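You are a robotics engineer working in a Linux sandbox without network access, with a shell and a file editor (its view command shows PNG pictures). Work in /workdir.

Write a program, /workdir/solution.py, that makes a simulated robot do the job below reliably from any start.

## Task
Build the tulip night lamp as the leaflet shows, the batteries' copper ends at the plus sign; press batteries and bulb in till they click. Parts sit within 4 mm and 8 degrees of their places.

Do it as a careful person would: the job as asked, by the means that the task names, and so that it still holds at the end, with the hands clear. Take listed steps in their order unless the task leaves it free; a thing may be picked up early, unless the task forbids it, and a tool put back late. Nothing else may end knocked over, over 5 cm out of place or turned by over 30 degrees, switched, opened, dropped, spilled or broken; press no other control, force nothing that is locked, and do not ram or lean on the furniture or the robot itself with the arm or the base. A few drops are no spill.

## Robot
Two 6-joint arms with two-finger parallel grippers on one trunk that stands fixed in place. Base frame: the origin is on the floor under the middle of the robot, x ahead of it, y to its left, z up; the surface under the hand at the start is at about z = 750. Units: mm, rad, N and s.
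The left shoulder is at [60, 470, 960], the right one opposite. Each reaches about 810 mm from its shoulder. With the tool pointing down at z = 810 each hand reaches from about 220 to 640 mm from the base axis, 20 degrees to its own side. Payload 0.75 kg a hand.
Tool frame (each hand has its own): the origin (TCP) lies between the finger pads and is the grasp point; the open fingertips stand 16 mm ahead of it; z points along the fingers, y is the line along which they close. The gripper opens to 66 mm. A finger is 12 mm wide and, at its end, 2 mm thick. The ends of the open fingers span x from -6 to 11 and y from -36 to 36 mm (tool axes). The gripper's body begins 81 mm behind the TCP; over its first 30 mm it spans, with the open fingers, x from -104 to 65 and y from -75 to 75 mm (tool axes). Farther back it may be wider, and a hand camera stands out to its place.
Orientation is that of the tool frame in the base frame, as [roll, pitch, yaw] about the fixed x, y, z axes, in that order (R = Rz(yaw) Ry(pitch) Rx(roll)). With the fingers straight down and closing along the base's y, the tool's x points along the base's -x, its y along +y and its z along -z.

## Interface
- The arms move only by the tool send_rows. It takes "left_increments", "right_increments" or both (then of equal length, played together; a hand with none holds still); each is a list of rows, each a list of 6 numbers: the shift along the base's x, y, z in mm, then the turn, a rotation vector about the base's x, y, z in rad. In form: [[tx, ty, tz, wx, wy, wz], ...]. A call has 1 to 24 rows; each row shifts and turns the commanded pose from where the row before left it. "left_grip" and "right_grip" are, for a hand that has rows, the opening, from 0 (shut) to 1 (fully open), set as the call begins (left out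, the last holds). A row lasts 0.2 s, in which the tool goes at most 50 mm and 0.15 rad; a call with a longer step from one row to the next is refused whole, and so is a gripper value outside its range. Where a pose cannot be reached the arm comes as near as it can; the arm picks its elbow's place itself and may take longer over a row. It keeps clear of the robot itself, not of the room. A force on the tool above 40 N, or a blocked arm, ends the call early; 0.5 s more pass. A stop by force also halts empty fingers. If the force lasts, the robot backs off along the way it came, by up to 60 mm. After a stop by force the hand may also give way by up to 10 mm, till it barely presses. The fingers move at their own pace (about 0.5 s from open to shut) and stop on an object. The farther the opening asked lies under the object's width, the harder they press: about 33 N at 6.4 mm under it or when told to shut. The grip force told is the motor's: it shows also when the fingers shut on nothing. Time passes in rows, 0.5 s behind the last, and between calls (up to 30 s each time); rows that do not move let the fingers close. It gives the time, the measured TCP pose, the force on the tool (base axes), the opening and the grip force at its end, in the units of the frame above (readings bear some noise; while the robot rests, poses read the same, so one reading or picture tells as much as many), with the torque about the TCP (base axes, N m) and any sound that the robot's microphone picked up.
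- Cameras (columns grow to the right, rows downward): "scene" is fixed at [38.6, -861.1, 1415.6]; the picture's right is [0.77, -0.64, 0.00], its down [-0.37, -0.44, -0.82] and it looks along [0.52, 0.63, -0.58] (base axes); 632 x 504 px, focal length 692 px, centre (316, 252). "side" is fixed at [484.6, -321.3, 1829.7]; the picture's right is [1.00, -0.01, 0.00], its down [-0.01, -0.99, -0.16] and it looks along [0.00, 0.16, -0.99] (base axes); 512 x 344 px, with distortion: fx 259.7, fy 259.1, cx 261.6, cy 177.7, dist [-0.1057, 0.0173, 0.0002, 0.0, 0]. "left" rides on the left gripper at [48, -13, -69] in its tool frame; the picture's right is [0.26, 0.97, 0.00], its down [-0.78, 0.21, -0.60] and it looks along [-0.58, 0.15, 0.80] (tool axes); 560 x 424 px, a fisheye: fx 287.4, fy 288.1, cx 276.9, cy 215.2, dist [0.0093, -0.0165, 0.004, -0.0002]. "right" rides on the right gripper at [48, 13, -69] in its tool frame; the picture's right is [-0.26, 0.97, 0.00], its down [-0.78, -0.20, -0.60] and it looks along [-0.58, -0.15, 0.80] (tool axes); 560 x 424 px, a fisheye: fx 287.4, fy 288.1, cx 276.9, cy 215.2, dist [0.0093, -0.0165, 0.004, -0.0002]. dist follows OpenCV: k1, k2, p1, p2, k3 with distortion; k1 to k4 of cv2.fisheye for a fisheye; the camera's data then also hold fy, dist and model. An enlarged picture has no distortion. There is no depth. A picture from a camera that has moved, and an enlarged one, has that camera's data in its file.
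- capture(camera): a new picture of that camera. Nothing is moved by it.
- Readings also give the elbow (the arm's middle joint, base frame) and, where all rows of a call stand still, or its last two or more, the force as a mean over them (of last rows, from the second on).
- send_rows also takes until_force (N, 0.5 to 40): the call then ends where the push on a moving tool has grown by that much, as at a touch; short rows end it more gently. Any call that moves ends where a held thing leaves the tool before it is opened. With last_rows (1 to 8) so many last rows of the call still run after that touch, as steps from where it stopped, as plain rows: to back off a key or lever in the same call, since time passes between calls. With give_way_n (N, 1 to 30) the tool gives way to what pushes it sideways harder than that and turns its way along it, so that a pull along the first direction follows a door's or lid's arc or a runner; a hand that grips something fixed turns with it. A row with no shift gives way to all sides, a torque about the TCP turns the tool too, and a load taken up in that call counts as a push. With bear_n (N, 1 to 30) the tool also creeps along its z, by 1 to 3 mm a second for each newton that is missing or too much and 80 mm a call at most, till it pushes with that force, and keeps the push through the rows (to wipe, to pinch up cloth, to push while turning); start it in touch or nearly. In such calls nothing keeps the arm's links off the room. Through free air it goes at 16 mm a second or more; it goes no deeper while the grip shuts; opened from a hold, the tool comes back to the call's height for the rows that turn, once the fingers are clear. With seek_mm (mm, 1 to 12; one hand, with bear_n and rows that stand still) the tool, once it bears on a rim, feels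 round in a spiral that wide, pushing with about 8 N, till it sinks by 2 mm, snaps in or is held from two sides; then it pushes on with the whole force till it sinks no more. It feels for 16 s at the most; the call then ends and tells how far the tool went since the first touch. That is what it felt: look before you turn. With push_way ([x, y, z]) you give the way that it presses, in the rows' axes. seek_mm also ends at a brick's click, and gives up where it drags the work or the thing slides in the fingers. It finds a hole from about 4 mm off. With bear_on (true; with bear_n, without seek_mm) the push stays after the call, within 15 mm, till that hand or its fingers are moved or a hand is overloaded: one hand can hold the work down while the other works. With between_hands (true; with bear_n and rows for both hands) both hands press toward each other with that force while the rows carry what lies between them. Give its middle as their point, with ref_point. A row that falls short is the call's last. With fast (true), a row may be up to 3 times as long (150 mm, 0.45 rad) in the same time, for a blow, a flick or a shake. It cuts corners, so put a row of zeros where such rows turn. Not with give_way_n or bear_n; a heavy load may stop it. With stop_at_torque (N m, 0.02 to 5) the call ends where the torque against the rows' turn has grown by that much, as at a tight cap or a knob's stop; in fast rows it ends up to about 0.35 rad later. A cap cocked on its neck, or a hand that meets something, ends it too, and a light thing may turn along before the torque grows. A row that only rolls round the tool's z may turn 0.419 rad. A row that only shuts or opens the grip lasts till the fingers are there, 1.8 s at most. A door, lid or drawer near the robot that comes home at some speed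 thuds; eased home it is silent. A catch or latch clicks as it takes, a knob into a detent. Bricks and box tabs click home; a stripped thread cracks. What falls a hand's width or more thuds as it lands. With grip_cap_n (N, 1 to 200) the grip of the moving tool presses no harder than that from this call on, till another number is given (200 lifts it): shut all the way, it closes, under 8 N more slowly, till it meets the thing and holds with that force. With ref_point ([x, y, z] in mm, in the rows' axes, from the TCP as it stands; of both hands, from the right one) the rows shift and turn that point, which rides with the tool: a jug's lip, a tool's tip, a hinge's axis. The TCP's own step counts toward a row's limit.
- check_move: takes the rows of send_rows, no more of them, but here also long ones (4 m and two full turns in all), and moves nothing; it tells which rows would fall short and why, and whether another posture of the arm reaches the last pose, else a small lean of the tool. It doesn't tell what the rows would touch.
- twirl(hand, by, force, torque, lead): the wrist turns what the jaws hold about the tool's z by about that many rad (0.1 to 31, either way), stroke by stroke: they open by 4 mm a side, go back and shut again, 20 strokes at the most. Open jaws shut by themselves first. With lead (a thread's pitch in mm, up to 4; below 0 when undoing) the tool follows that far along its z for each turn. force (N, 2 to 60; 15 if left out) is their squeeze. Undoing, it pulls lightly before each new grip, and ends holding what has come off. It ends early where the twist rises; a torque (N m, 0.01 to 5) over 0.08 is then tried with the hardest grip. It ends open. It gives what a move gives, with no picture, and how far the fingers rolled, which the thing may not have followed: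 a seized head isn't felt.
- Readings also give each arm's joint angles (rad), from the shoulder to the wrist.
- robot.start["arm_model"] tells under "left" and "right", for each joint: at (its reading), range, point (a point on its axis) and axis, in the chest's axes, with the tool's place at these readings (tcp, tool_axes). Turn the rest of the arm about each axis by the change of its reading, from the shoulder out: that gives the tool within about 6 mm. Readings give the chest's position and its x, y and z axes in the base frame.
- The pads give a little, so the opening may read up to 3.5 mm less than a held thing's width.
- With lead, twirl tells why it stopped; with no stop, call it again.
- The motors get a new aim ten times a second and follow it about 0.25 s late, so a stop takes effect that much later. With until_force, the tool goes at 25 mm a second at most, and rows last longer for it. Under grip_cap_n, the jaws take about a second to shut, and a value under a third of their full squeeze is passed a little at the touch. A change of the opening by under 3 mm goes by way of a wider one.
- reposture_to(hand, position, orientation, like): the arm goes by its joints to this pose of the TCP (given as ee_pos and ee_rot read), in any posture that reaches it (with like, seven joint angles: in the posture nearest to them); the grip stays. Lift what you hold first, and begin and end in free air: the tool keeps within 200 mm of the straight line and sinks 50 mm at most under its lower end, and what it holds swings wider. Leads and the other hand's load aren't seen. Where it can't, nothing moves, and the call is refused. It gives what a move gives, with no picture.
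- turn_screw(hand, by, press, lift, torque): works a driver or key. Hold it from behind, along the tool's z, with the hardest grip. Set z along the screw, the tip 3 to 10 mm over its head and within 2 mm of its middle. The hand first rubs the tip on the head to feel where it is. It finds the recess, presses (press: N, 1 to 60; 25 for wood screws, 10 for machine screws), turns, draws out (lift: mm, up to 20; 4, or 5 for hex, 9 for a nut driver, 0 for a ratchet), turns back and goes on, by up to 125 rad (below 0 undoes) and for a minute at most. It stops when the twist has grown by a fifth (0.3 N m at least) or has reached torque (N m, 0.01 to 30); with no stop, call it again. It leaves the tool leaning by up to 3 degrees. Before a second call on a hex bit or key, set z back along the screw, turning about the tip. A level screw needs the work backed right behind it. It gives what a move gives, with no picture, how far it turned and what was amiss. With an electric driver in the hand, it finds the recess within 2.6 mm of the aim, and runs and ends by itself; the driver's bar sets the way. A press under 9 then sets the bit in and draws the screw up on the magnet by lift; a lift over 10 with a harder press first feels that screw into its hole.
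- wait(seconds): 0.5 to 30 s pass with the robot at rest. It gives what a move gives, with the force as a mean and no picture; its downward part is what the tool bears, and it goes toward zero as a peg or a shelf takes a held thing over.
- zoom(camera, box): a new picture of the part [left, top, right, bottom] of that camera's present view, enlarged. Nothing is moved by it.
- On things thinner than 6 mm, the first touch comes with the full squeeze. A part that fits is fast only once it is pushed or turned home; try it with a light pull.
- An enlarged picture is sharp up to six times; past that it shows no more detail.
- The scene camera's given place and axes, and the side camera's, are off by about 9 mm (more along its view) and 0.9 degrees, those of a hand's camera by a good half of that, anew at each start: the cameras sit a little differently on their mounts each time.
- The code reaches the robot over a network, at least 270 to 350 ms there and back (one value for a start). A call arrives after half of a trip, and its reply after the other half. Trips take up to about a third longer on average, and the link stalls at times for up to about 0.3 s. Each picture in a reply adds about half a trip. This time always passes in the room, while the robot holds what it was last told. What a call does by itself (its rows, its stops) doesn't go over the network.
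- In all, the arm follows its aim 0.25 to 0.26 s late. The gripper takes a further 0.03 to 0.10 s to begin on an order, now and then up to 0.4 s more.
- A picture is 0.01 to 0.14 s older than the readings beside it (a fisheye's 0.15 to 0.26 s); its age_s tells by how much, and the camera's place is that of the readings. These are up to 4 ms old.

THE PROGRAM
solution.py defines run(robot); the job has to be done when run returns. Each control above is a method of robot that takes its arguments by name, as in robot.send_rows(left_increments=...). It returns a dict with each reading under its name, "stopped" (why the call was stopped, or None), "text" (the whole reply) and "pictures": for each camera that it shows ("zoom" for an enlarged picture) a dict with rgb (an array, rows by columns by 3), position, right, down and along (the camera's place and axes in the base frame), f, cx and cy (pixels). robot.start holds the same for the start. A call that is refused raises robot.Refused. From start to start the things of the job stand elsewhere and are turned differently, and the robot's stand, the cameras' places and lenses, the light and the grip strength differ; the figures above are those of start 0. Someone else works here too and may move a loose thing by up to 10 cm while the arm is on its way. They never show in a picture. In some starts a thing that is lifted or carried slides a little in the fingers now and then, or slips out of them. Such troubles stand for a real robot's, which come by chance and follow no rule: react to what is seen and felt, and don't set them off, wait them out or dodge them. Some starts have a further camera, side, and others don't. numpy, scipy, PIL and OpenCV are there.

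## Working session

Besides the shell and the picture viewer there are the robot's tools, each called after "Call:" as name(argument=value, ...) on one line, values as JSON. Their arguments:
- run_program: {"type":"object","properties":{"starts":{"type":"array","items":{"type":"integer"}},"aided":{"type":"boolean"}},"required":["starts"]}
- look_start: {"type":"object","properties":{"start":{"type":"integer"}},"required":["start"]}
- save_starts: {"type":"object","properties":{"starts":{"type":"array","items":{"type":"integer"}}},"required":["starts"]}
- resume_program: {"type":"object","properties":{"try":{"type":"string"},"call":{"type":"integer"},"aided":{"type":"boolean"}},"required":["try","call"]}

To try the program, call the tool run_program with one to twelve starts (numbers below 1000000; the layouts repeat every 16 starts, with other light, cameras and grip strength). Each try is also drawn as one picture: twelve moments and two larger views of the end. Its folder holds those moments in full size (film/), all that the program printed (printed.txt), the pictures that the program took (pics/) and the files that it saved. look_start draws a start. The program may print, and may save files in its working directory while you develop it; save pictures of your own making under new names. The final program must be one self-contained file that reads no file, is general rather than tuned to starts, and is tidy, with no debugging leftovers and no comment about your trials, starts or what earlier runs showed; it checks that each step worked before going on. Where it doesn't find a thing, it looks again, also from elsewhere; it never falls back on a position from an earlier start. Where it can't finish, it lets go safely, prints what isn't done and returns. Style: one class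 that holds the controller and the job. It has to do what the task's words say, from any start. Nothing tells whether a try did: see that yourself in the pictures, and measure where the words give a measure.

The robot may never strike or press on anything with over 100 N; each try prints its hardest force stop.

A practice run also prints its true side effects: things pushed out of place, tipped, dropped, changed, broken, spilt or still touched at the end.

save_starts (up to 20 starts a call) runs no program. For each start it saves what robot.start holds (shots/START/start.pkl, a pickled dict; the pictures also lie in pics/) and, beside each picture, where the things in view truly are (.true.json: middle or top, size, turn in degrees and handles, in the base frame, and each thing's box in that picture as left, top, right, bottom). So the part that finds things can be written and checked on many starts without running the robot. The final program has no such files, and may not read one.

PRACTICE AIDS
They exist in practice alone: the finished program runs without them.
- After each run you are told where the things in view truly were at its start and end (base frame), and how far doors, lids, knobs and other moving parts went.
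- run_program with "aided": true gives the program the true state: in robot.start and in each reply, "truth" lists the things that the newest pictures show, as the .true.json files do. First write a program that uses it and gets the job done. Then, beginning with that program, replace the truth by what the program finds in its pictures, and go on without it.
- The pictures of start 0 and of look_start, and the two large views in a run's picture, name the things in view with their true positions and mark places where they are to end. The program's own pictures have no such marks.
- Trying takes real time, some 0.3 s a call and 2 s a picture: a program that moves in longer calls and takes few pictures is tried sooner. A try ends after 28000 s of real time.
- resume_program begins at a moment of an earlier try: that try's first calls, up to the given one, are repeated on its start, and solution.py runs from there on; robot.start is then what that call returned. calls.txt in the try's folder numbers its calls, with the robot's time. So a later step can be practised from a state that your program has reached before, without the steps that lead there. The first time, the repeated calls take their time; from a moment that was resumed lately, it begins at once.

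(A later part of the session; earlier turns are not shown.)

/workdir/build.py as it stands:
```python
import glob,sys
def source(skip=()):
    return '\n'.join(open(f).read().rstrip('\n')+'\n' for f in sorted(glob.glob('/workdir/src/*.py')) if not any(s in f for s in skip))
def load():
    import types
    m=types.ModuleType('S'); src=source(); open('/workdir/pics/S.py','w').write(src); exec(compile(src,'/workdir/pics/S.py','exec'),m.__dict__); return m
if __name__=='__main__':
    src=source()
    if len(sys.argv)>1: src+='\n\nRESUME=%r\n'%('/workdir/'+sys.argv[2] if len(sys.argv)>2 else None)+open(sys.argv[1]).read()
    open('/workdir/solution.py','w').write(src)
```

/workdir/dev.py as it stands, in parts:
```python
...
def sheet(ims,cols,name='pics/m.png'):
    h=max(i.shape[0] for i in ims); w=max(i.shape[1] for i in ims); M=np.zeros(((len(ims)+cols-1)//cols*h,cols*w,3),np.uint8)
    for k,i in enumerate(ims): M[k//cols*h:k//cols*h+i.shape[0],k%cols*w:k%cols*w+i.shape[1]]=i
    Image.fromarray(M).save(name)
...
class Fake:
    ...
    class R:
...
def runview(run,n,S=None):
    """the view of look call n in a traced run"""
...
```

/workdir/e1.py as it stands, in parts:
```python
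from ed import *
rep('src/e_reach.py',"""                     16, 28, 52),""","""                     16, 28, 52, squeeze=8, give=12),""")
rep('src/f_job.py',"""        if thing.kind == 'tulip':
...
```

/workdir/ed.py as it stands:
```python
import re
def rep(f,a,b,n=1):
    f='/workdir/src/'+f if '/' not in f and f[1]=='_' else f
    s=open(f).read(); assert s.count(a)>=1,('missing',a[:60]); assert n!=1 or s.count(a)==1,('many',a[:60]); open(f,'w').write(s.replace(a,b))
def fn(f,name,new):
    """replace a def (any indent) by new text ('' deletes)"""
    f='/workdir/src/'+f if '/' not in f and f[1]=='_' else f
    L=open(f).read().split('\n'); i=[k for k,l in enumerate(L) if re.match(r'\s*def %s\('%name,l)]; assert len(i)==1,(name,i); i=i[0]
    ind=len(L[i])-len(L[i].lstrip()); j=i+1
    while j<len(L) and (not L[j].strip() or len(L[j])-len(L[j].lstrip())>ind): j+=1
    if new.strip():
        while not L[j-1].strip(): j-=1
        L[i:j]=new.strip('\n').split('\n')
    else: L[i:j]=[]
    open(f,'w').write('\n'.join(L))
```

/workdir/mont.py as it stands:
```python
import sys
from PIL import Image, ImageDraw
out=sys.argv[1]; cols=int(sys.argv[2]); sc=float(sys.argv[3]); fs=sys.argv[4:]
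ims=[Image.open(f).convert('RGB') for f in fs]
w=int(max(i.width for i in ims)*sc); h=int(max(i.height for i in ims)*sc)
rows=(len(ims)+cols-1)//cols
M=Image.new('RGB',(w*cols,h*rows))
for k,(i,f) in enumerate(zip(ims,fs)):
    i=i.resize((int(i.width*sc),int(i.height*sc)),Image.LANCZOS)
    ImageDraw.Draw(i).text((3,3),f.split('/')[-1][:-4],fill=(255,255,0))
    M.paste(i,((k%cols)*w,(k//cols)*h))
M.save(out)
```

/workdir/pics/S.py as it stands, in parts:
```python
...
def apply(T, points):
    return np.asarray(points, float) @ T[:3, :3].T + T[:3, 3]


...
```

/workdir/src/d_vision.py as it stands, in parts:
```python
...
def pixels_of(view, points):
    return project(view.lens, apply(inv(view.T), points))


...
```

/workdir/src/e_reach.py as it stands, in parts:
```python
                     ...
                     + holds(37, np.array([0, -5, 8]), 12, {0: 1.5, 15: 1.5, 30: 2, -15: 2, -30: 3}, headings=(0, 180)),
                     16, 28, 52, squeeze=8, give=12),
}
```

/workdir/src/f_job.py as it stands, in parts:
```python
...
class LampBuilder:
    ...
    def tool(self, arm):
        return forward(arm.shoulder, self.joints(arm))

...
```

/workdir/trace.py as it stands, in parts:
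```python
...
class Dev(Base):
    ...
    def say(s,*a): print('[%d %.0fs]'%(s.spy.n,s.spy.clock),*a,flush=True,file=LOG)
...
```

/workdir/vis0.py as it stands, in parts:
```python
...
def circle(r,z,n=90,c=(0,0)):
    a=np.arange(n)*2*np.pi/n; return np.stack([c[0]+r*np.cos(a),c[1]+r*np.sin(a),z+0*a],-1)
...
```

```bash
cd /workdir; head -120 runs/018_start11/log.txt | cut -c1-170; cd runs/018_start11; python3 ../../mont.py ../../pics/m.png 5 .8 $(ls f*.jpg | head -20)
```

```text
/workdir/runs/017_start11/state_310.pkl 0.004666101580606208
[310 0s] === install ring
[312 723s] fit find ring 0.92 moved [ 6.  -0.1  0.9  0.7 -1.   0.2] vs [-7.1 -1.2  2. ]
[314 730s] fit track ring 0.91 moved [-1.3 -0.7  0.2 -0.  -0.2 -0.2] vs [-8.4 -1.9  2.1]
[314 730s] plan ring [ 448.6 -310.4  750.8] right cost 0.1 final lean -0 gap 39
[315 737s]     mv r [ -21.2  -12.9  -36.2  -23.5  -31.6 -135.3] -> [ 466.5 -312.2  817.6] F [ 7.7  3.1 -2. ] gap 38.7
[316 740s]     mv r [ -21.2  -12.9  -36.2  -23.5  -31.6 -135.3] -> [ 458.1 -314.6  803.6] F [1.8 1.2 1.6] gap 38.7
[317 740s] fit track ring 0.95 moved [ 1.   0.  -0.2  0.   0.2  0.1] vs [-7.4 -1.9  2. ]
[318 744s]     mv r [-2.1  3.1 -7.7  5.7 -5.5  0. ] -> [ 456.1 -310.9  794.6] F [3.3 0.6 2.7] gap 38.7
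[319 746s]     mv r [-1.2 -0.1 -7.3  0.   0.   0. ] -> [ 455.3 -310.6  787. ] F [2.1 0.6 2.8] gap 38.7
[320 747s]     mv r [-0.5 -0.2 -8.2  0.   0.   0. ] -> [ 454.4 -310.8  778. ] F [1.7 0.3 2.4] gap 38.7
[321 749s]     mv r [ 0.4 -0.  -7.4  0.   0.   0. ] -> [ 454.3 -310.8  771.5] F [2.5 0.7 1.9] gap 38.7
[322 750s]     mv r [ 0.2 -0.  -0.9  0.   0.   0. ] -> [ 453.9 -311.   770.2] F [1.6 0.3 1.8] gap 38.7
[323 754s]     mv r [0. 0. 0. 0. 0. 0.] -> [ 452.9 -311.   768.3] F [0.8 0.1 4.8] gap 21.2
[324 756s]     mv r [ 7.5  3.3 59.8  0.8 -1.7 -0. ] -> [ 452.7 -311.1  810.6] F [-0.7 -1.4 -3.9] gap 21.2
[324 756s] picked True
[325 762s]     mv r [-129.7   56.5  164.5   -0.8    1.    92.4] -> [ 355.3 -257.3 1005.4] F [6.3 3.8 1.3] gap 21.2
[326 764s]     mv r [-129.7   56.5  164.5   -0.8    1.    92.4] -> [ 333.9 -251.7  995.9] F [-0.2 -0.8  1. ] gap 21.2
[327 764s] fit track dome 0.85 moved [ 2.4  2.2  0.3  0.1  0.  -0. ] vs [-7.6 -2.1  0.6]
[327 764s] fit slid ring 0.81 moved [-0.   1.4  1.9  0.2 -0.3 -0.9] vs [-6.8 -2.3  3.3]
[328 770s]     mv r [-5.7  1.8 -6.6 -2.3 -4.6  0.6] -> [ 329.  -250.3  987.9] F [2.7 1.9 3.1] gap 21.2
[329 772s]     mv r [-1.8  1.8 -4.2  0.   0.   0. ] -> [ 327.4 -248.   985. ] F [1.7 1.  3.5] gap 21.2
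[330 772s] fit track dome 0.78 moved [ 0.1  0.2  0.1  0.1 -0.  -0. ] vs [-7.5 -2.1  0.7]
[330 772s] fit held ring 0.73 moved [ 0.1 -0.3  0.1 -1.8 -0.6  0.1] vs [-6.5 -1.9  2.8]
[331 778s]     mv r [ 0.  -1.2 -2.6  2.2  1.  -0.3] -> [ 327.5 -250.1  981.7] F [2.1 1.7 3.5] gap 21.2
[332 779s]     mv r [-0.2  1.3 -5.4  0.   0.   0. ] -> [ 327.1 -248.7  978.4] F [1.  0.6 3.2] gap 21.2
[333 780s]     mv r [-0.2  0.3 -5.7  0.   0.   0. ] -> [ 326.1 -248.3  972.1] F [1.3 0.6 3.7] gap 21.2
[334 781s]     mv r [ 0.8 -0.1 -5.5  0.   0.   0. ] -> [ 326.7 -247.9  969.4] F [-0.5  0.8  8.4] gap 21.1
[335 783s]     mv r [ 0.2 -0.5 -5.   0.   0.   0. ] -> [ 326.8 -247.3  965.4] F [-0.4  1.   8.6] gap 20.8
[336 784s]     mv r [-0.1 -1.2 -5.3  0.   0.   0. ] -> [ 326.9 -247.2  961.5] F [0.2 2.1 9.1] gap 19.9
[336 784s] sunk 15.11
[337 786s]     mv r [-0.9  3.1  4.6  0.4 -0.3  0.4] -> [ 326.8 -247.   960.9] F [-0.6 -1.7  6. ] gap 19.9
[338 786s] fit track dome 0.79 moved [ 0.3  0.2 -0.3  0.  -0.  -0. ] vs [-7.2 -1.9  0.4]
[338 786s] fit slid ring 0.66 moved [ 0.1 -0.3  7.4 -3.1  0.7 -1.4] vs [-6.1 -1.4  1.1]
[338 786s] seated 22.33 2.61 False
[339 794s]     mv r [ 2.  -0.3 49.3  0.7 -1.6  0.1] -> [ 325.3 -247.5  995.1] F [ 0.   0.2 -4.7] gap 20.0
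[340 796s]     mv r [  2.2  -3.8 -27.7   2.1   0.6   0.9] -> [ 330.9 -251.5  982. ] F [0.4 1.  2. ] gap 20.0
[341 796s] fit track dome 0.87 moved [-1.3 -0.6  0.4 -0.  -0.1  0. ] vs [-7.7 -1.4  0.7]
[341 796s] fit held ring 0.65 moved [-0.1 -1.3  1.7  1.5  0.2 -2. ] vs [-7.1 -2.3  3.4]
[342 805s]     mv r [-3.4  0.9 -1.8 -2.4 -0.3  2.2] -> [ 326.5 -250.1  980.4] F [1.2 1.5 3.1] gap 20.0
[343 806s]     mv r [-0.8  2.  -5.   0.   0.   0. ] -> [ 325.8 -247.7  975.7] F [1.9 0.1 2.8] gap 20.0
[344 806s] fit track dome 0.85 moved [ 0.7 -0.  -0.2  0.1 -0.1  0. ] vs [-7.2 -1.5  0.5]
[344 806s] fit held ring 0.61 moved [-0.2 -0.1  0.1 -1.4 -0.4 -1. ] vs [-7.2 -2.5  3.7]
[345 814s]     mv r [ 0.5 -0.9 -2.6  2.1  0.6  0.7] -> [ 326.3 -249.9  972.5] F [1.  0.1 2.2] gap 20.0
[346 816s]     mv r [-0.2  1.6 -5.   0.   0.   0. ] -> [ 326.5 -247.5  968. ] F [1.7 0.7 3.2] gap 20.0
[347 817s]     mv r [-0.8 -0.3 -5.5  0.   0.   0. ] -> [ 325.9 -247.7  962.3] F [ 0.6 -0.5  4.2] gap 20.1
[348 818s]     mv r [-0.2 -0.1 -5.4  0.   0.   0. ] -> [ 326.  -246.9  959.5] F [0.3 1.  9.8] gap 19.5
[349 820s]     mv r [-0.4 -0.9 -4.9  0.   0.   0. ] -> [ 325.2 -247.3  953.4] F [ 0.5 -0.3  6.4] gap 17.3
[350 821s]     mv r [ 0.4 -0.5 -4.6  0.   0.   0. ] -> [ 325.3 -247.   951. ] F [0.  0.1 8.2] gap 17.2
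[351 822s]     mv r [ 0.4 -0.9 -5.3  0.   0.   0. ] -> [ 325.5 -247.   948. ] F [-0.5 -0.7 11.7] gap 18.6
[351 822s] sunk 10.91
[352 824s]     mv r [-0.4  3.2  5.7  0.4 -0.1 -0.2] -> [ 325.5 -246.8  946.8] F [-2.1 -1.6  5.3] gap 19.2
[353 824s] fit track dome 0.86 moved [ 0.7  0.3  0.2 -0.2 -0.   0. ] vs [-7.6 -1.9  0.7]
[353 824s] fit slid ring 0.47 moved [-0.4 -0.5 -0.2  4.2  0.5 -1.1] vs [-6.8  0.4 -7.1]
[353 824s] seated 9.61 0.83 False
[354 832s]     mv r [ 2.2  0.2 53.3  0.8 -1.6  0.2] -> [ 326.2 -246.9  985.4] F [-0.7 -1.  -4.3] gap 17.3
[355 834s]     mv r [  1.4  -3.8 -19.6  -1.4   1.1  -0. ] -> [ 329.7 -250.   982.1] F [1.4 0.6 2.3] gap 17.1
[356 834s] fit track dome 0.81 moved [-2.2 -2.4 -0.2  0.1 -0.  -0. ] vs [-7.8 -2.4  0.5]
[356 834s] fit slid ring 0.44 moved [-1.   2.1  8.5 27.7 -1.2 -0.6] vs [-7.4  0.1 -1. ]
[357 841s]     mv r [ -5.7   0.6 -10.1   0.    0.    0. ] -> [ 324.8 -249.2  970.3] F [2.1 1.2 3.2] gap 17.0
[358 841s] fit track dome 0.85 moved [ 0.2  0.5 -0.1  0.1 -0.  -0. ] vs [-7.6 -2.   0.4]
[358 841s] fit held ring 0.36 moved [-0.3 -0.3 -0.9  1.3  0.1 -0.7] vs [-6.4  0.6 -7. ]
[359 847s]     mv r [-0.6 -0.  -4.8  0.   0.   0. ] -> [ 323.7 -249.4  965.8] F [0.5 0.3 2.4] gap 17.0
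[360 848s]     mv r [ 0.4  0.3 -5.2  0.   0.   0. ] -> [ 324.1 -249.2  962.3] F [1.1 0.8 3.3] gap 17.0
[361 849s]     mv r [-0.   0.1 -5.5  0.   0.   0. ] -> [ 323.8 -249.3  956.6] F [0.6 1.2 2.8] gap 17.0
[362 850s]     mv r [ 0.3  0.3 -5.4  0.   0.   0. ] -> [ 324.6 -248.9  951.4] F [0.4 0.6 4. ] gap 17.1
[363 852s]     mv r [-0.5 -0.2 -5.5  0.   0.   0. ] -> [ 324.4 -249.   947.7] F [1.6 0.5 7.1] gap 17.3
[364 853s]     mv r [-0.3 -0.1 -4.3  0.   0.   0. ] -> [ 325.  -248.5  945.6] F [ 0.  -2.  13.1] gap 18.0
[364 853s] sunk 8.68
[365 855s]     mv r [ 1.4  0.5  5.6  0.5 -0.7 -0.2] -> [ 324.9 -248.2  945.3] F [1.2 0.3 8.1] gap 18.5
[366 855s] fit track dome 0.85 moved [ 1.2  0.4  0.3 -0.2 -0.   0. ] vs [-7.5 -1.3  0.6]
[366 855s] fit slid ring 0.53 moved [-0.7 -0.9  9.9  6.8 -0.4  0.3] vs [-6.7  0.2  2.2]
[366 855s] seated 18.03 7.66 False
[367 862s]     mv r [ 1.4  1.3 55.6  1.1 -1.3 -0. ] -> [ 323.6 -247.8  986.4] F [-0.1 -0.9 -4.8] gap 17.1
[368 865s]     mv r [  3.6  -3.7 -31.   -8.5   2.1  -0.1] -> [ 329.7 -250.3  971.8] F [0.5 0.6 2.7] gap 17.1
[369 865s] fit track dome 0.44 moved [-0.3  0.5  0.1 -0.  -0.   0. ] vs [-0.8 -0.8 -5.2]
[369 865s] fit slid ring 0.51 moved [-1.5 -4.   6.5 19.2  1.2 -0.2] vs [-8.2 -6.1  6.4]
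[370 872s]     mv r [ 1.   0.7 36.5  1.1 -1.3  0.3] -> [ 329.4 -250.9  992.3] F [-0.6  0.  -4.9] gap 17.1
[371 878s]     mv r [ -42.6 -183.8   77.     1.2   -2.2  -92.5] -> [ 288.2 -428.  1080.7] F [4.7 2.1 2.6] gap 17.1
[372 884s]     mv l [ -28.6 -604.  -218.5  -16.2  -28.5  -35.8] -> [ 295.6 -141.6  910. ] F [-0.8  2.2  1.1] gap 65.7
[373 887s]     mv l [ -28.6 -604.  -218.5  -16.2  -28.5  -35.8] -> [ 267.3 -163.9  859.9] F [ 0.3 -3.4  2.5] gap 65.7
[374 887s] fit find lamp 0.93 moved [-2.7 -0.7  0.  -0.1 -0.2  1.5] vs [-9.1 -2.4  1.1]
[375 891s]     mv l [  6.    3.7 101.9   2.5  -1.4 -22.4] -> [ 267.7 -161.2  928. ] F [ 0.2 -3.  -2.7] gap 65.7
[376 891s] fit find deck 0.26 moved [ 3.2 -3.8 -2.6  2.3 -2.   0. ] vs [-6.7 -5.6 -0.7]
[378 891s] fit detect deck 0.04 moved [-15.2  -1.9   5.2  -0.8  -0.7  68.6] vs [ 15.3  16.7 -20.8]
[379 897s]     mv l [46.4 34.2 -3.7 -8.5 11.1 -5.7] -> [ 312.5 -129.8  933.5] F [  4.6 -10.4  -0.4] gap 65.7
[380 897s] fit find deck 0.18 moved [ 1.5 -2.3 -1.1  1.2 -1.8 -0. ] vs [-8.4 -3.8  0.7]
[382 897s] fit detect deck 0.01 moved [ -7.2 -14.7  -1.9   0.2  -0.3  24.6] vs [ 23.5 -12.2 -27.9]
[383 905s]     mv l [ -3.1 201.6 141.2  42.4  11.7  41.4] -> [ 308.7   68.2 1084.7] F [-1.   0.9 -4.2] gap 3.1
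[385 905s] fit detect deck 0.07 moved [-6.2 -6.8 -7.2 -0.2 -0.4 22.8] vs [ 24.4 -18.7 -33.2]
[386 905s] fit detect deck 0.04 moved [ -1.4  12.3 -18.5  -0.5  -0.6   1.9] vs [166.7 500.5 -44.5]
[387 910s]     mv l [ 29.    0.1 -13.1  -6.1 -16.7   1.7] -> [ 340.4   69.7 1072.3] F [ 4.1 -8.6  3.3] gap 3.1
[389 910s] fit detect deck 0.36 moved [-23.5 -30.1  -2.3   0.1  -0.1  -0.3] vs [  0.9 -37.2 -28.3]
[390 910s] fit detect deck 0.06 moved [ -7.7 -15.5 -28.3   0.3   0.1   0.7] vs [354.3 421.1 -54.3]
[391 917s]     mv l [-31.4 191.5  -0.7   3.2  17.7   3.2] -> [ 306.6  258.3 1084.8] F [ 4.8 -4.   1.9] gap 3.1
[393 920s]     mv l [ 34.4   0.3  -9.5  -0.7 -17.6   0.5] -> [ 340.6  260.2 1071. ] F [ 4.9 -3.8  2.8] gap 3.1
[395 923s]     mv l [-21.1  37.2  -0.2   0.7  18.3  10.1] -> [ 315.6  298.  1079.2] F [-4.   1.9 -3.2] gap 3.1
[397 926s]     mv l [ 10.4 -10.5  -0.5  -1.  -18.4 -13.1] -> [ 329.9  287.5 1072.2] F [ 4.1 -3.1  2.5] gap 3.1
[399 930s]     mv l [ -13.6 -222.4   -4.6    6.6   17.3  -21.6] -> [ 316.8   70.1 1071.8] F [-4.9  9.3 -5.1] gap 3.1
[401 932s]     mv l [ 28.5  25.   13.6  -9.9 -16.3   2. ] -> [ 345.5   89.8 1072.4] F [ 4.7 -7.3  2.6] gap 3.1
[403 932s] fit detect deck 0.02 moved [ 17.9 -15.3 -10.7   0.2  -0.2  -0.9] vs [379.9 425.6 -36.7]
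[404 937s]     mv l [ -3.4 -54.6  -9.   10.6  15.3 -10.1] -> [ 342.    40.1 1077.1] F [-5.5  9.1 -4.8] gap 3.1
[406 937s] fit detect deck 0.21 moved [-27.1 -17.8   0.4  -1.1   0.    0.3] vs [ -2.6 -30.8 -25.6]
[407 937s] fit detect deck 0.03 moved [ -0.  -21.2   5.9   0.3  -0.   23.7] vs [362.  421.7 -20.1]
[408 944s]     mv l [ 13.3  22.8  10.2 -10.7 -15.    7.9] -> [ 356.6   58.6 1070.7] F [ 5.3 -8.4  4.4] gap 3.1
[410 944s] fit detect deck 0.02 moved [ 18.1 -12.4 -11.3   0.2   0.3   0. ] vs [380.2 424.7 -37.3]
[411 950s]     mv l [-44.3 269.   -0.    2.2  18.   51.4] -> [ 310.7  323.4 1086.5] F [ 3.6 -3.1  2.2] gap 3.1
[413 954s]     mv l [ 42.6 -97.4 -15.2  -7.4 -17.6 -67.1] -> [ 350.6  232.3 1076.9] F [0.1 1.  1.8] gap 3.1
[415 960s]     mv l [ -51.6 -393.5 -166.5  -16.7    5.1   -2.9] -> [ 302.6 -154.5  899.6] F [-3.8 11.   0. ] gap 65.8
[416 960s] fit find deck 0.24 moved [ 2.6 -4.6 -3.3  1.6 -2.   0.3] vs [-7.3 -6.2 -1.4]
[418 960s] fit detect deck 0.04 moved [ -2.3 -15.6 -15.2  -0.1   0.   75. ] vs [ 34.7  -4.9 -41.2]
[419 967s]     mv l [  9.4 230.2 189.7  28.8  13.2  35.9] -> [ 311.8   64.7 1081.9] F [ 3.7 -7.3  2.1] gap 5.0
[421 967s] fit detect deck 0.04 moved [-5.1 -6.9 -6.7 -0.2 -0.2 19.1] vs [ 25.6 -22.  -32.7]
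[422 971s]     mv l [ 26.6   2.5  -6.9  -6.3 -16.6   1.6] -> [ 339.1   70.3 1072.5] F [ 3.6 -7.6  3.4] gap 5.0
[424 971s] fit detect deck 0.19 moved [-23.8 -31.3  -1.6   0.   -0.   -0.6] vs [  0.7 -37.5 -27.6]
[425 976s]     mv l [-30.1 190.9  -0.8   3.8  17.5   3. ] -> [ 308.1  256.9 1084.8] F [ 3.6 -4.   1.6] gap 5.0
[427 979s]     mv l [ 32.9   1.6  -9.5  -1.  -17.4   0.3] -> [ 340.4  261.7 1072.4] F [ 3.6 -4.   2.4] gap 5.0
[429 982s]     mv l [-30.8  35.9  -1.5  -0.   18.5  15.2] -> [ 305.4  298.3 1079.1] F [-3.9  3.1 -4.4] gap 5.0
[431 985s]     mv l [ 23.6 -57.   -8.6   1.1 -17.1 -11.4] -> [ 331.8  244.5 1072.6] F [0.5 0.3 2.2] gap 5.0
[433 988s]     mv l [ -38.4 -153.5    3.8   -0.    17.4    0.6] -> [ 293.5   92.4 1073.9] F [-4.4  7.6 -5.4] gap 5.0
```

View /workdir/pics/m.png

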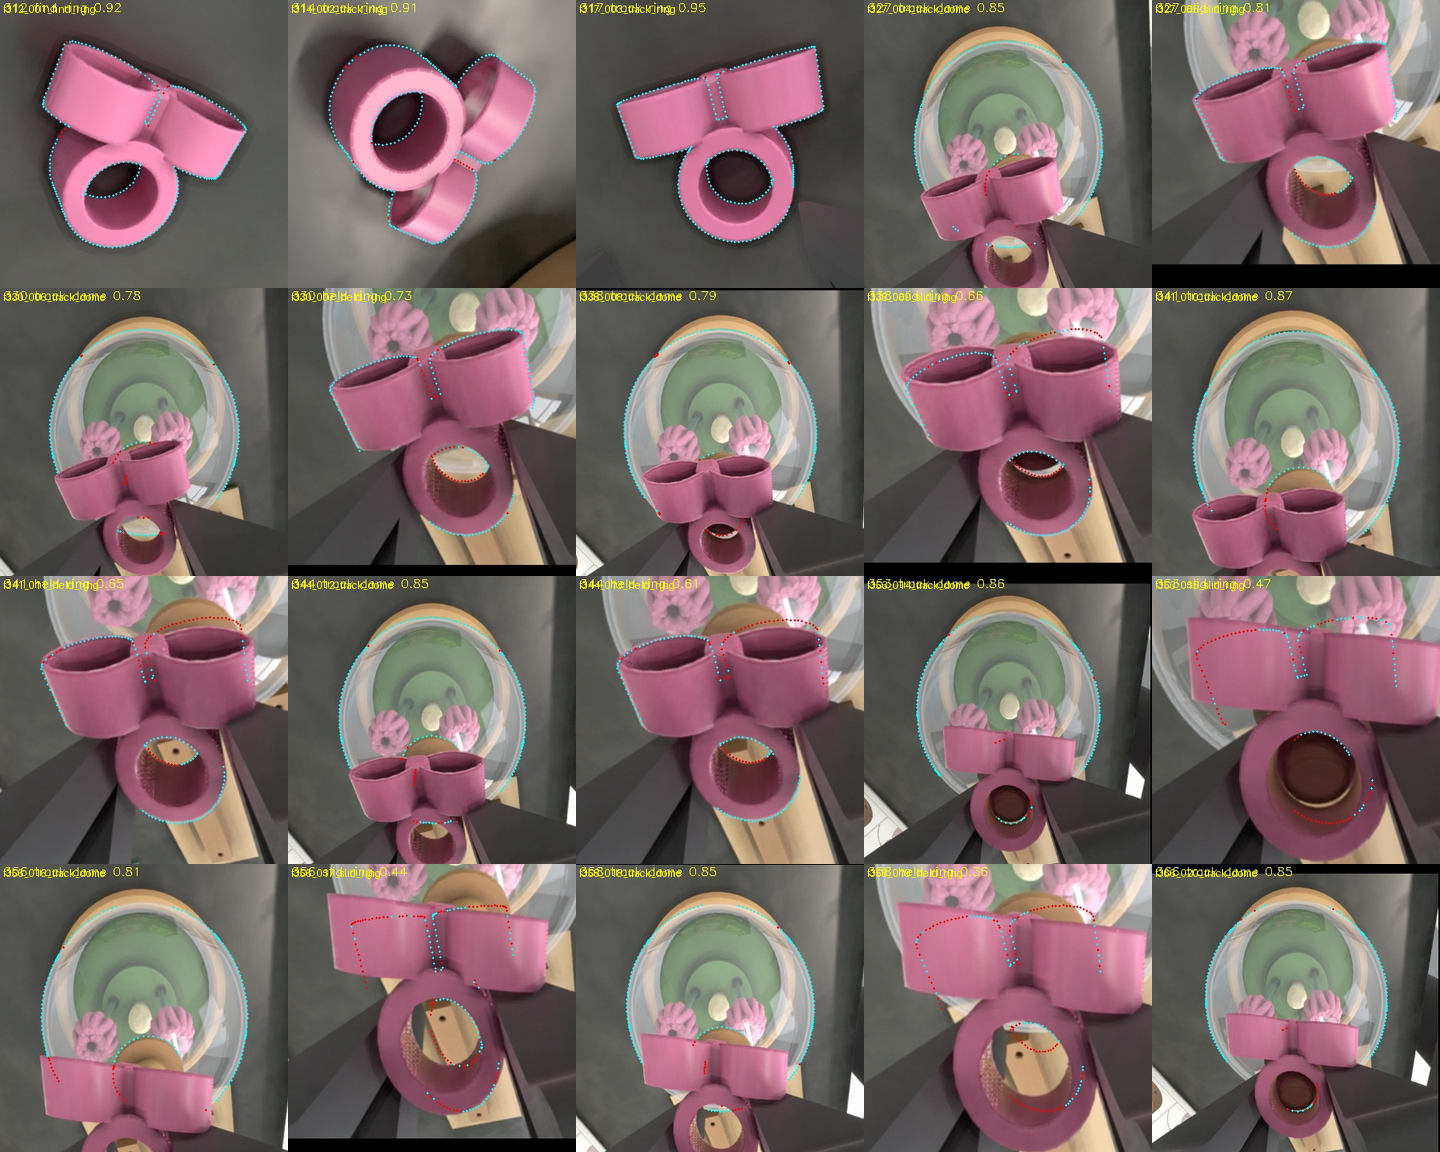

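```bash
cd /workdir && cat > t1.py <<'E'
from dev import *
ims=[]
for n in (330,338,344,353,358,366):
    v=runview('018_start11',n)
    D=[T for k,T in v.rec['things'] if k=='dome'][0]; held=v.rec['held'][0][1]; R=v.tool@held
    tr={t['name']:t for t in v.rec['truth']}
    print(n,'knob top',apply(D,Z*168),'ring',R[:3,3],'tool',v.tool[:3,3],'gap',v.rec['gap'],[(tr[k]['centre'],tr[k]['yaw'],tr[k]['tilt'],tr[k]['foot_top_z']) for k in('pink bow ring','clear dome')])
    im=cv2.resize((255*(np.clip(v.tone,0,255)/255)**.6).astype(np.uint8),None,fx=3,fy=3,interpolation=cv2.INTER_CUBIC)
    a=np.arange(40)/40*2*np.pi
    for r,z,c in ((5.8,168,(0,255,0)),(7.9,165.1,(255,255,0))):
        for p in pixels_of(v,apply(D,np.c_[r*np.cos(a),r*np.sin(a),0*a+z])): cv2.circle(im,tuple(int(x) for x in (p+.5)*3),1,c,-1)
    c=pixels_of(v,apply(D,Z*172))*3; 
    ims.append(cv2.getRectSubPix(im,(520,520),tuple(map(float,c))))
print(v.tool)
sheet(ims,3)
E
OMP_NUM_THREADS=1 python3 t1.py
```

```text
330 knob top [ 326.17 -250.73  953.62] ring [ 326.72 -250.91  967.31] tool [ 327.41 -248.02  984.96] gap 21.2 [([333.0, -254.0, 973.0], -2.0, 1, [965.0, 981.0]), ([333.0, -249.0, 869.0], -23.0, 0, [785.0, 952.0])]
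338 knob top [ 326.2  -250.85  953.69] ring [ 326.02 -249.42  943.25] tool [ 326.77 -247.02  960.92] gap 19.9 [([332.0, -253.0, 958.0], -10.0, 3, [949.0, 966.0]), ([333.0, -249.0, 869.0], -23.0, 0, [785.0, 952.0])]
344 knob top [ 324.8  -251.23  953.74] ring [ 325.28 -251.54  967.18] tool [ 325.75 -247.69  975.72] gap 20.0 [([332.0, -254.0, 972.0], -7.0, 2, [964.0, 980.0]), ([332.0, -250.0, 869.0], -23.0, 0, [785.0, 952.0])]
353 knob top [ 325.12 -251.43  953.53] ring [ 324.88 -250.42  938.27] tool [ 325.52 -246.78  946.83] gap 19.2 [([331.0, -257.0, 953.0], -16.0, 26, [937.0, 968.0]), ([333.0, -249.0, 869.0], -24.0, 0, [785.0, 952.0])]
358 knob top [ 323.43 -253.    953.5 ] ring [ 324.22 -252.9   961.81] tool [ 324.85 -249.15  970.33] gap 17.0 [([330.0, -259.0, 976.0], -15.0, 24, [961.0, 991.0]), ([331.0, -251.0, 869.0], -23.0, 0, [785.0, 952.0])]
366 knob top [ 323.58 -252.71  953.37] ring [ 324.4  -251.87  936.74] tool [ 324.92 -248.21  945.3 ] gap 18.5 [([330.0, -259.0, 952.0], -15.0, 29, [937.0, 968.0]), ([332.0, -251.0, 869.0], -23.0, 0, [785.0, 953.0])]
[[   0.03   -1.     -0.01  324.92]
 [  -1.     -0.03    0.09 -248.21]
 [  -0.09    0.     -1.    945.3 ]
 [   0.      0.      0.      1.  ]]
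```

View /workdir/pics/m.png

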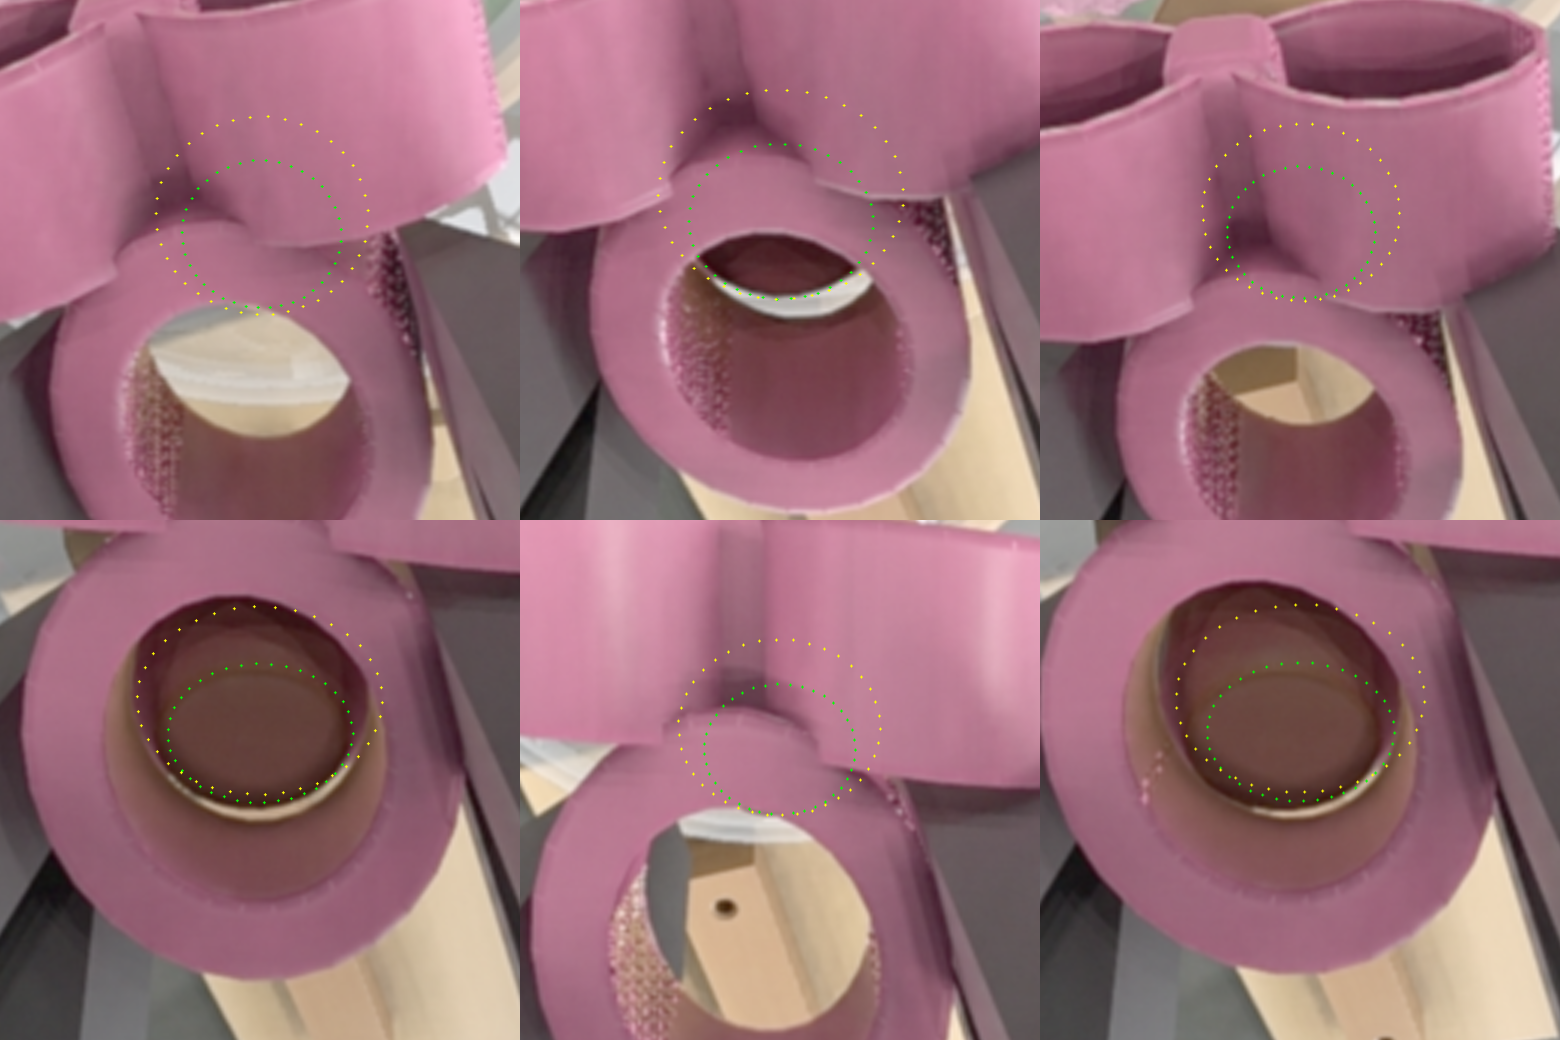

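```bash
cd /workdir && cat build.py; cat > x1.py <<'E'
_send=Dev.send
def send(s,arm,rows,gap=None,**o):
    if o.get('grip_cap_n')==2 and not getattr(s,'tested',0):
        s.tested=1
        for cap in (1,2,3,5):
            _send(s,arm,rows,0,grip_cap_n=cap); s.say('cap',cap,arm.gap,s.reply[arm.name+'_grip_force'])
            _send(s,arm,rows); s.say('cap',cap,arm.gap,s.reply[arm.name+'_grip_force'])
            _send(s,arm,rows[:3],36)
        for g in (26,25,24):
            _send(s,arm,rows,g,grip_cap_n=200); s.say('ask',g,arm.gap,s.reply[arm.name+'_grip_force'])
            _send(s,arm,rows[:3],36)
    return _send(s,arm,rows,gap,**o)
Dev.send=send
MAXFINDS=2
E
python3 - <<'E'
from ed import *
rep('src/e_reach.py',"squeeze=8, give=12","squeeze=2, give=12")
E
python3 build.py trace.py x1.py; tail -5 solution.py
```

```text
import glob,sys
def source(skip=()):
    return '\n'.join(open(f).read().rstrip('\n')+'\n' for f in sorted(glob.glob('/workdir/src/*.py')) if not any(s in f for s in skip))
def load():
    import types
    m=types.ModuleType('S'); src=source(); open('/workdir/pics/S.py','w').write(src); exec(compile(src,'/workdir/pics/S.py','exec'),m.__dict__); return m
if __name__=='__main__':
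    src=source()
    if len(sys.argv)>1: src+='\n\nRESUME=%r\n'%('/workdir/'+sys.argv[2] if len(sys.argv)>2 else None)+open(sys.argv[1]).read()
    open('/workdir/solution.py','w').write(src)
plain=run
def run(robot):
    try: plain(robot)
    except Exception: print(traceback.format_exc()[-60:]); traceback.print_exc(file=LOG)
    Dev.me.say('end cpu',time.process_time()); pickle.dump(Dev.me.views,open('views.pkl','wb'))
```

Call:
resume_program(try="017_start11", call=310, aided=true)

```text
start 11: the program ran to its end; ended at 997 s after 119 calls; force stops 0; side effects: none; picture: runs/019_start11/film.png
truly, at the start (base frame, mm): wooden lamp foot middle [332.0, -251.0, 771.0], turned -3.0 degrees; green moss deck middle [321.0, -408.0, 770.0], turned 105.0 degrees; pink chenille tulip middle [377.0, 48.0, 810.0], turned -88.0 degrees; pink chenille tulip middle [379.0, -27.0, 810.0], turned -88.0 degrees; pink chenille tulip middle [382.0, -102.0, 810.0], turned -88.0 degrees; clear dome middle [425.0, -650.0, 842.0], turned -88.0 degrees; pink bow ring middle [452.0, -308.0, 757.0], turned -95.0 degrees; teal battery middle [513.0, -89.0, 757.0], turned 59.0 degrees; teal battery middle [464.0, -219.0, 757.0], turned -159.0 degrees; plug-in bulb middle [480.0, -156.0, 757.0], turned 36.0 degrees; tulip board middle [337.0, -28.0, 764.0], turned -88.0 degrees; green floral tape roll middle [510.0, 245.0, 756.0], turned -90.0 degrees; night lamp leaflet middle [686.0, -160.0, 926.0], turned -87.0 degrees; dome board middle [374.0, -544.0, 754.0], turned -98.0 degrees; pink pipe cleaner flower middle [608.0, 80.0, 769.0], turned -84.0 degrees; spare glue stick middle [475.0, 370.0, 753.0], turned -86.0 degrees
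truly, at the end (base frame, mm): wooden lamp foot middle [332.0, -250.0, 771.0], turned -4.0 degrees; green moss deck middle [333.0, -250.0, 792.0], turned 119.0 degrees; pink chenille tulip middle [336.0, -227.0, 839.0], turned -66.0 degrees; pink chenille tulip middle [354.0, -259.0, 839.0], turned -70.0 degrees; pink chenille tulip middle [315.0, -255.0, 839.0], turned -109.0 degrees; clear dome middle [333.0, -249.0, 869.0], turned -23.0 degrees; pink bow ring middle [310.0, -369.0, 767.0], turned 4.0 degrees; plug-in bulb middle [333.0, -250.0, 814.0], turned 30.0 degrees; spare glue stick middle [475.0, 370.0, 753.0], turned -86.0 degrees; dome board middle [374.0, -544.0, 754.0], turned -98.0 degrees; green floral tape roll middle [510.0, 245.0, 756.0], turned -90.0 degrees; pliers middle [548.0, 348.0, 758.0], turned -80.0 degrees
          ^^^^^^^^^^^^^^^^^^^^^^^^^^^^
Exception: dev abort
```

```bash
cd /workdir; head -100 runs/019_start11/log.txt | cut -c1-150; cd runs/019_start11; python3 ../../mont.py ../../pics/m.png 5 .8 $(ls f*ring.jpg | sed -n 4,13p)
```

```text
/workdir/runs/018_start11/state_310.pkl 0.00047641250535912505
[310 0s] === install ring
[312 723s] fit find ring 0.91 moved [ 6.1  0.2  1.   0.8 -1.1  0.3] vs [-7.  -1.   2.1]
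[314 731s] fit track ring 0.88 moved [-1.3 -0.9  0.2 -0.1 -0.2 -0.3] vs [-8.3 -1.9  2.3]
[314 731s] plan ring [ 448.7 -310.3  751. ] right cost 0.1 final lean -0 gap 39
[315 738s]     mv r [ -21.1  -13.9  -36.8  -23.5  -32.1 -135.5] -> [ 466.3 -312.2  817.3] F [ 8.1  3.7 -1.5] gap 39.0
[316 741s]     mv r [ -21.1  -13.9  -36.8  -23.5  -32.1 -135.5] -> [ 457.6 -314.1  802.9] F [1.7 0.8 3.1] gap 39.0
[317 741s] fit track ring 0.93 moved [ 1.2  0.  -0.6  0.1  0.2  0.1] vs [-7.1 -1.8  1.7]
[318 745s]     mv r [-1.3  2.6 -7.3  5.4 -5.6 -0.2] -> [ 456.2 -311.3  794.6] F [2.3 1.2 2.3] gap 39.0
[319 747s]     mv r [-0.9  0.2 -7.1  0.   0.   0. ] -> [ 455.5 -311.4  788. ] F [2.6 0.7 3. ] gap 39.0
[320 748s]     mv r [-0.4  0.5 -8.8  0.   0.   0. ] -> [ 455.1 -310.6  778.5] F [1.8 0.5 2. ] gap 39.0
[321 750s]     mv r [-0.1 -0.2 -8.1  0.   0.   0. ] -> [ 454.9 -310.5  771.2] F [2.  0.8 1.6] gap 39.0
[322 751s]     mv r [ 0.1 -0.2 -0.9  0.   0.   0. ] -> [ 454.7 -310.6  769.8] F [2.1 0.3 2.6] gap 39.0
[323 754s]     mv r [0. 0. 0. 0. 0. 0.] -> [ 453.9 -310.8  768.2] F [1.6 0.1 5.7] gap 23.2
[324 757s]     mv r [ 7.5  3.3 59.9  0.8 -1.7  0.1] -> [ 453.5 -310.6  811.2] F [ 2.3  0.2 -2.7] gap 23.1
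[324 757s] picked True
[325 763s]     mv r [-130.4   56.6  163.8   -1.3    1.    92.4] -> [ 353.5 -257.6 1004.4] F [5.4 3.3 1. ] gap 23.1
[326 765s]     mv r [-130.4   56.6  163.8   -1.3    1.    92.4] -> [ 332.9 -251.3  996.2] F [0.9 0.7 2.3] gap 23.1
[327 765s] fit track dome 0.82 moved [ 2.2  2.   0.2  0.   0.  -0. ] vs [-7.8 -2.2  0.4]
[327 765s] fit held ring 0.84 moved [ 0.1 -0.1  1.8  0.3 -0.4 -0.1] vs [-6.5 -1.9  2.7]
[328 771s]     mv r [-5.   3.6 -7.2 -2.3 -4.2 -0.4] -> [ 328.3 -248.   985.8] F [3.1 1.4 2.2] gap 23.1
[329 771s] fit track dome 0.81 moved [ 0.   0.3  0.4  0.1 -0.  -0. ] vs [-7.8 -2.   0.8]
[329 771s] fit held ring 0.83 moved [ 0.1 -0.1 -0.1 -0.8 -0.3 -0. ] vs [-6.5 -1.9  2.5]
[330 777s]     mv r [-1.4  1.5 -7.7  0.   0.   0. ] -> [ 326.4 -246.7  979.5] F [0.4 0.3 3.1] gap 23.1
[331 778s]     mv r [-0.3  1.  -5.8  0.   0.   0. ] -> [ 326.4 -244.9  973.9] F [1.  0.  2.7] gap 23.1
[332 779s]     mv r [-0.2 -0.7 -5.9  0.   0.   0. ] -> [ 326.1 -245.3  968.5] F [2.3 0.7 3.2] gap 23.1
[333 781s]     mv r [ 0.  -0.4 -4.8  0.   0.   0. ] -> [ 326.1 -245.6  965.1] F [2.9 1.  6.5] gap 22.6
[334 782s]     mv r [-0.1 -0.1 -5.1  0.   0.   0. ] -> [ 325.9 -245.7  961.5] F [2.6 1.2 7. ] gap 22.6
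[335 784s]     mv r [ 0.1 -0.  -5.7  0.   0.   0. ] -> [ 326.  -245.9  952.6] F [-0.2  0.6  3.3] gap 20.7
[336 785s]     mv r [ 0.   0.2 -4.   0.   0.   0. ] -> [ 326.1 -245.8  951.4] F [0.4 1.5 6. ] gap 20.3
[337 786s]     mv r [-0.   0.1 -3.4  0.   0.   0. ] -> [ 326.5 -245.6  947. ] F [1.  1.3 3.9] gap 20.2
[338 788s]     mv r [-0.4 -0.1 -2.5  0.   0.   0. ] -> [ 326.1 -245.7  944.3] F [1.8 1.3 6.4] gap 20.1
[338 788s] sunk -2.19
[339 789s]     mv r [ 0.5  1.1  2.1  0.1 -0.4  0.1] -> [ 326.1 -245.8  944.2] F [-1.9 -1.9  2.9] gap 20.1
[340 789s] fit track dome 0.78 moved [-0.1 -0.1 -0.3 -0.  -0.   0. ] vs [-7.  -2.   0.5]
[340 789s] fit held ring 0.40 moved [-0.3  0.1 -0.6  0.2 -0.1 -0.8] vs [ -5.9   0.4 -18.8]
[340 789s] seated 1.95 1.07 False
[341 796s]   ! right None thud F [ 0.1 -0.3  0.8]
[341 796s]     mv r [0. 0. 0. 0. 0. 0.] -> [ 325.9 -245.8  943.8] F [ 0.1 -0.3  0.8] gap 39.4
[342 798s]     mv r [ 1.5  1.2 53.4  1.1 -1.3 -0.1] -> [ 325.7 -245.8  982.6] F [-0.8 -0.2 -3.9] gap 39.4
[342 798s] placed True
[343 798s] fit track dome 0.94 moved [ 0.3  0.1 -0.3  0.2 -0.1 -0. ] vs [-7.8 -2.3  0.2]
[343 798s] fit track ring 0.22 moved [-0.6  0.1 -4.5  0.3 -0.1 -3.7] vs [ 14.4 113.3 165.2]
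[343 798s] checked False 0.55 0.26
[345 804s] fit find ring 0.23 moved [-16.5   5.5  -0.9  -1.7  -2.1   2.5] vs [ -1.3 119.  169. ]
[348 810s] fit find ring 0.30 moved [-16.1   6.3   4.8   2.3   2.1  -3.5] vs [ -0.8 119.3 174.3]
[350 810s] fit detect ring 0.27 moved [   3.3  -24.3   -4.1   -1.1    1.  -175.3] vs [ -7.1 -15.5  -8.8]
[353 818s] fit detect ring 0.19 moved [   6.5  -19.3    9.4   -0.     1.7 -164.2] vs [ -4.9 -10.9   4.7]
[358 828s] fit detect ring 0.27 moved [   8.7  -21.8   -9.8   -3.2    0.3 -172.6] vs [ -6.7 -19.3 -14.6]
[361 836s] fit detect ring 0.18 moved [  4.7  -7.6 -11.8  -0.9  -2.  178.5] vs [ -2.8 -11.9 -16.4]
[364 845s] fit detect ring 0.27 moved [  3.4  -6.9   8.1   0.5  -2.  -40. ] vs [-12.6  -4.1   3.3]
[365 845s] fit detect ring 0.34 moved [ -6.3 -23.4  -8.4   0.4  -1.  133.4] vs [ -10.1 -455.9  -13.1]
[366 845s] fit detect ring 0.36 moved [  3.1  -1.6   3.5   2.1  -2.3 106.1] vs [ -92.  -436.5   -1.2]
[369 858s] fit detect ring 0.49 moved [  -5.4   -2.3    1.5    1.6    0.7 -106.3] vs [ -17.9 -427.1   -3.3]
[382 884s] fit detect ring 0.27 moved [  1.2   1.2  -6.3  -0.6  -0.4 -16.7] vs [-10.3   4.5 -11. ]
[383 884s] fit detect ring 0.31 moved [ -11.1  -21.1   -4.7    0.6   -0.4 -179.1] vs [  -6.3 -455.4   -9.5]
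[384 884s] fit detect ring 0.44 moved [-6.2 -9.9 -1.6  2.9 -0.5 81.4] vs [ -88.5 -450.4   -6.5]
[389 904s] fit detect ring 0.21 moved [   0.3  -22.4    5.    -1.6    2.  -174.1] vs [-10.1 -15.1   0.4]
[394 913s] fit detect ring 0.29 moved [   7.4  -16.6  -11.4    1.3    3.6 -142.1] vs [-10.8 -14.5 -16. ]
[397 920s] fit detect ring 0.28 moved [   8.1  -20.7   -9.1   -5.    -0.6 -171.7] vs [ -7.2 -18.1 -13.8]
[410 950s] fit detect ring 0.31 moved [ 3.   1.3 -6.  -0.8  0.1 -8. ] vs [ -7.7   5.  -10.7]
[411 950s] fit detect ring 0.40 moved [  -5.4   -3.    -1.3    0.    -0.2 -108.3] vs [ -32.7 -465.2   -6. ]
[414 959s] fit detect ring 0.25 moved [ 0.9  3.4 -5.4  0.3  0.9  0. ] vs [ -9.    6.3 -10.2]
[417 967s] fit detect ring 0.29 moved [   2.2   -4.2    9.1   -1.9    1.1 -152.7] vs [-12.5   4.2   4.4]
[420 973s] fit detect ring 0.18 moved [  -3.1  -26.8   -1.7   -0.7    0.2 -157.5] vs [ -5.  -20.6  -6.5]
[423 980s] fit detect ring 0.38 moved [   3.6  -25.3   -7.9    4.     0.8 -173.8] vs [ -7.3 -18.3 -12.6]
[426 985s] fit detect ring 0.35 moved [   3.7  -26.5   -8.3    4.9    0.  -172.8] vs [ -7.4 -18.4 -13.1]
Traceback (most recent call last):
  File "solution.py", line 1709, in run
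    try: plain(robot)
         ~~~~~^^^^^^^
  File "solution.py", line 1610, in run
    builder.build()
    ~~~~~~~~~~~~~^^
  File "solution.py", line 1581, in build
    self.install(ring, dome, pose(p=Z * 143))
    ~~~~~~~~~~~~^^^^^^^^^^^^^^^^^^^^^^^^^^^^^
  File "solution.py", line 1688, in install
    return Base.install(s,t,*a)
           ~~~~~~~~~~~~^^^^^^^^
  File "solution.py", line 1523, in install
    self.find(thing)
    ~~~~~~~~~^^^^^^^
  File "solution.py", line 1692, in find
    return Base.find(s,t)
           ~~~~~~~~~^^^^^
  File "solution.py", line 1321, in find
    result = next(filter(None, (self.detect(view, thing.kind, thing) for view in self.survey(free))), None)
  File "solution.py", line 1321, in <genexpr>
    result = next(filter(None, (self.detect(view, thing.kind, thing) for view in self.survey(free))), None)
                                                                                 ~~~~~~~~~~~^^^^^^
  File "solution.py", line 1696, in survey
    if s.surveys>MAXSURVEY: raise Exception('dev abort')
                            ^^^^^^^^^^^^^^^^^^^^^^^^^^^^
Exception: dev abort
[429 996s] end cpu 91.125381102
```

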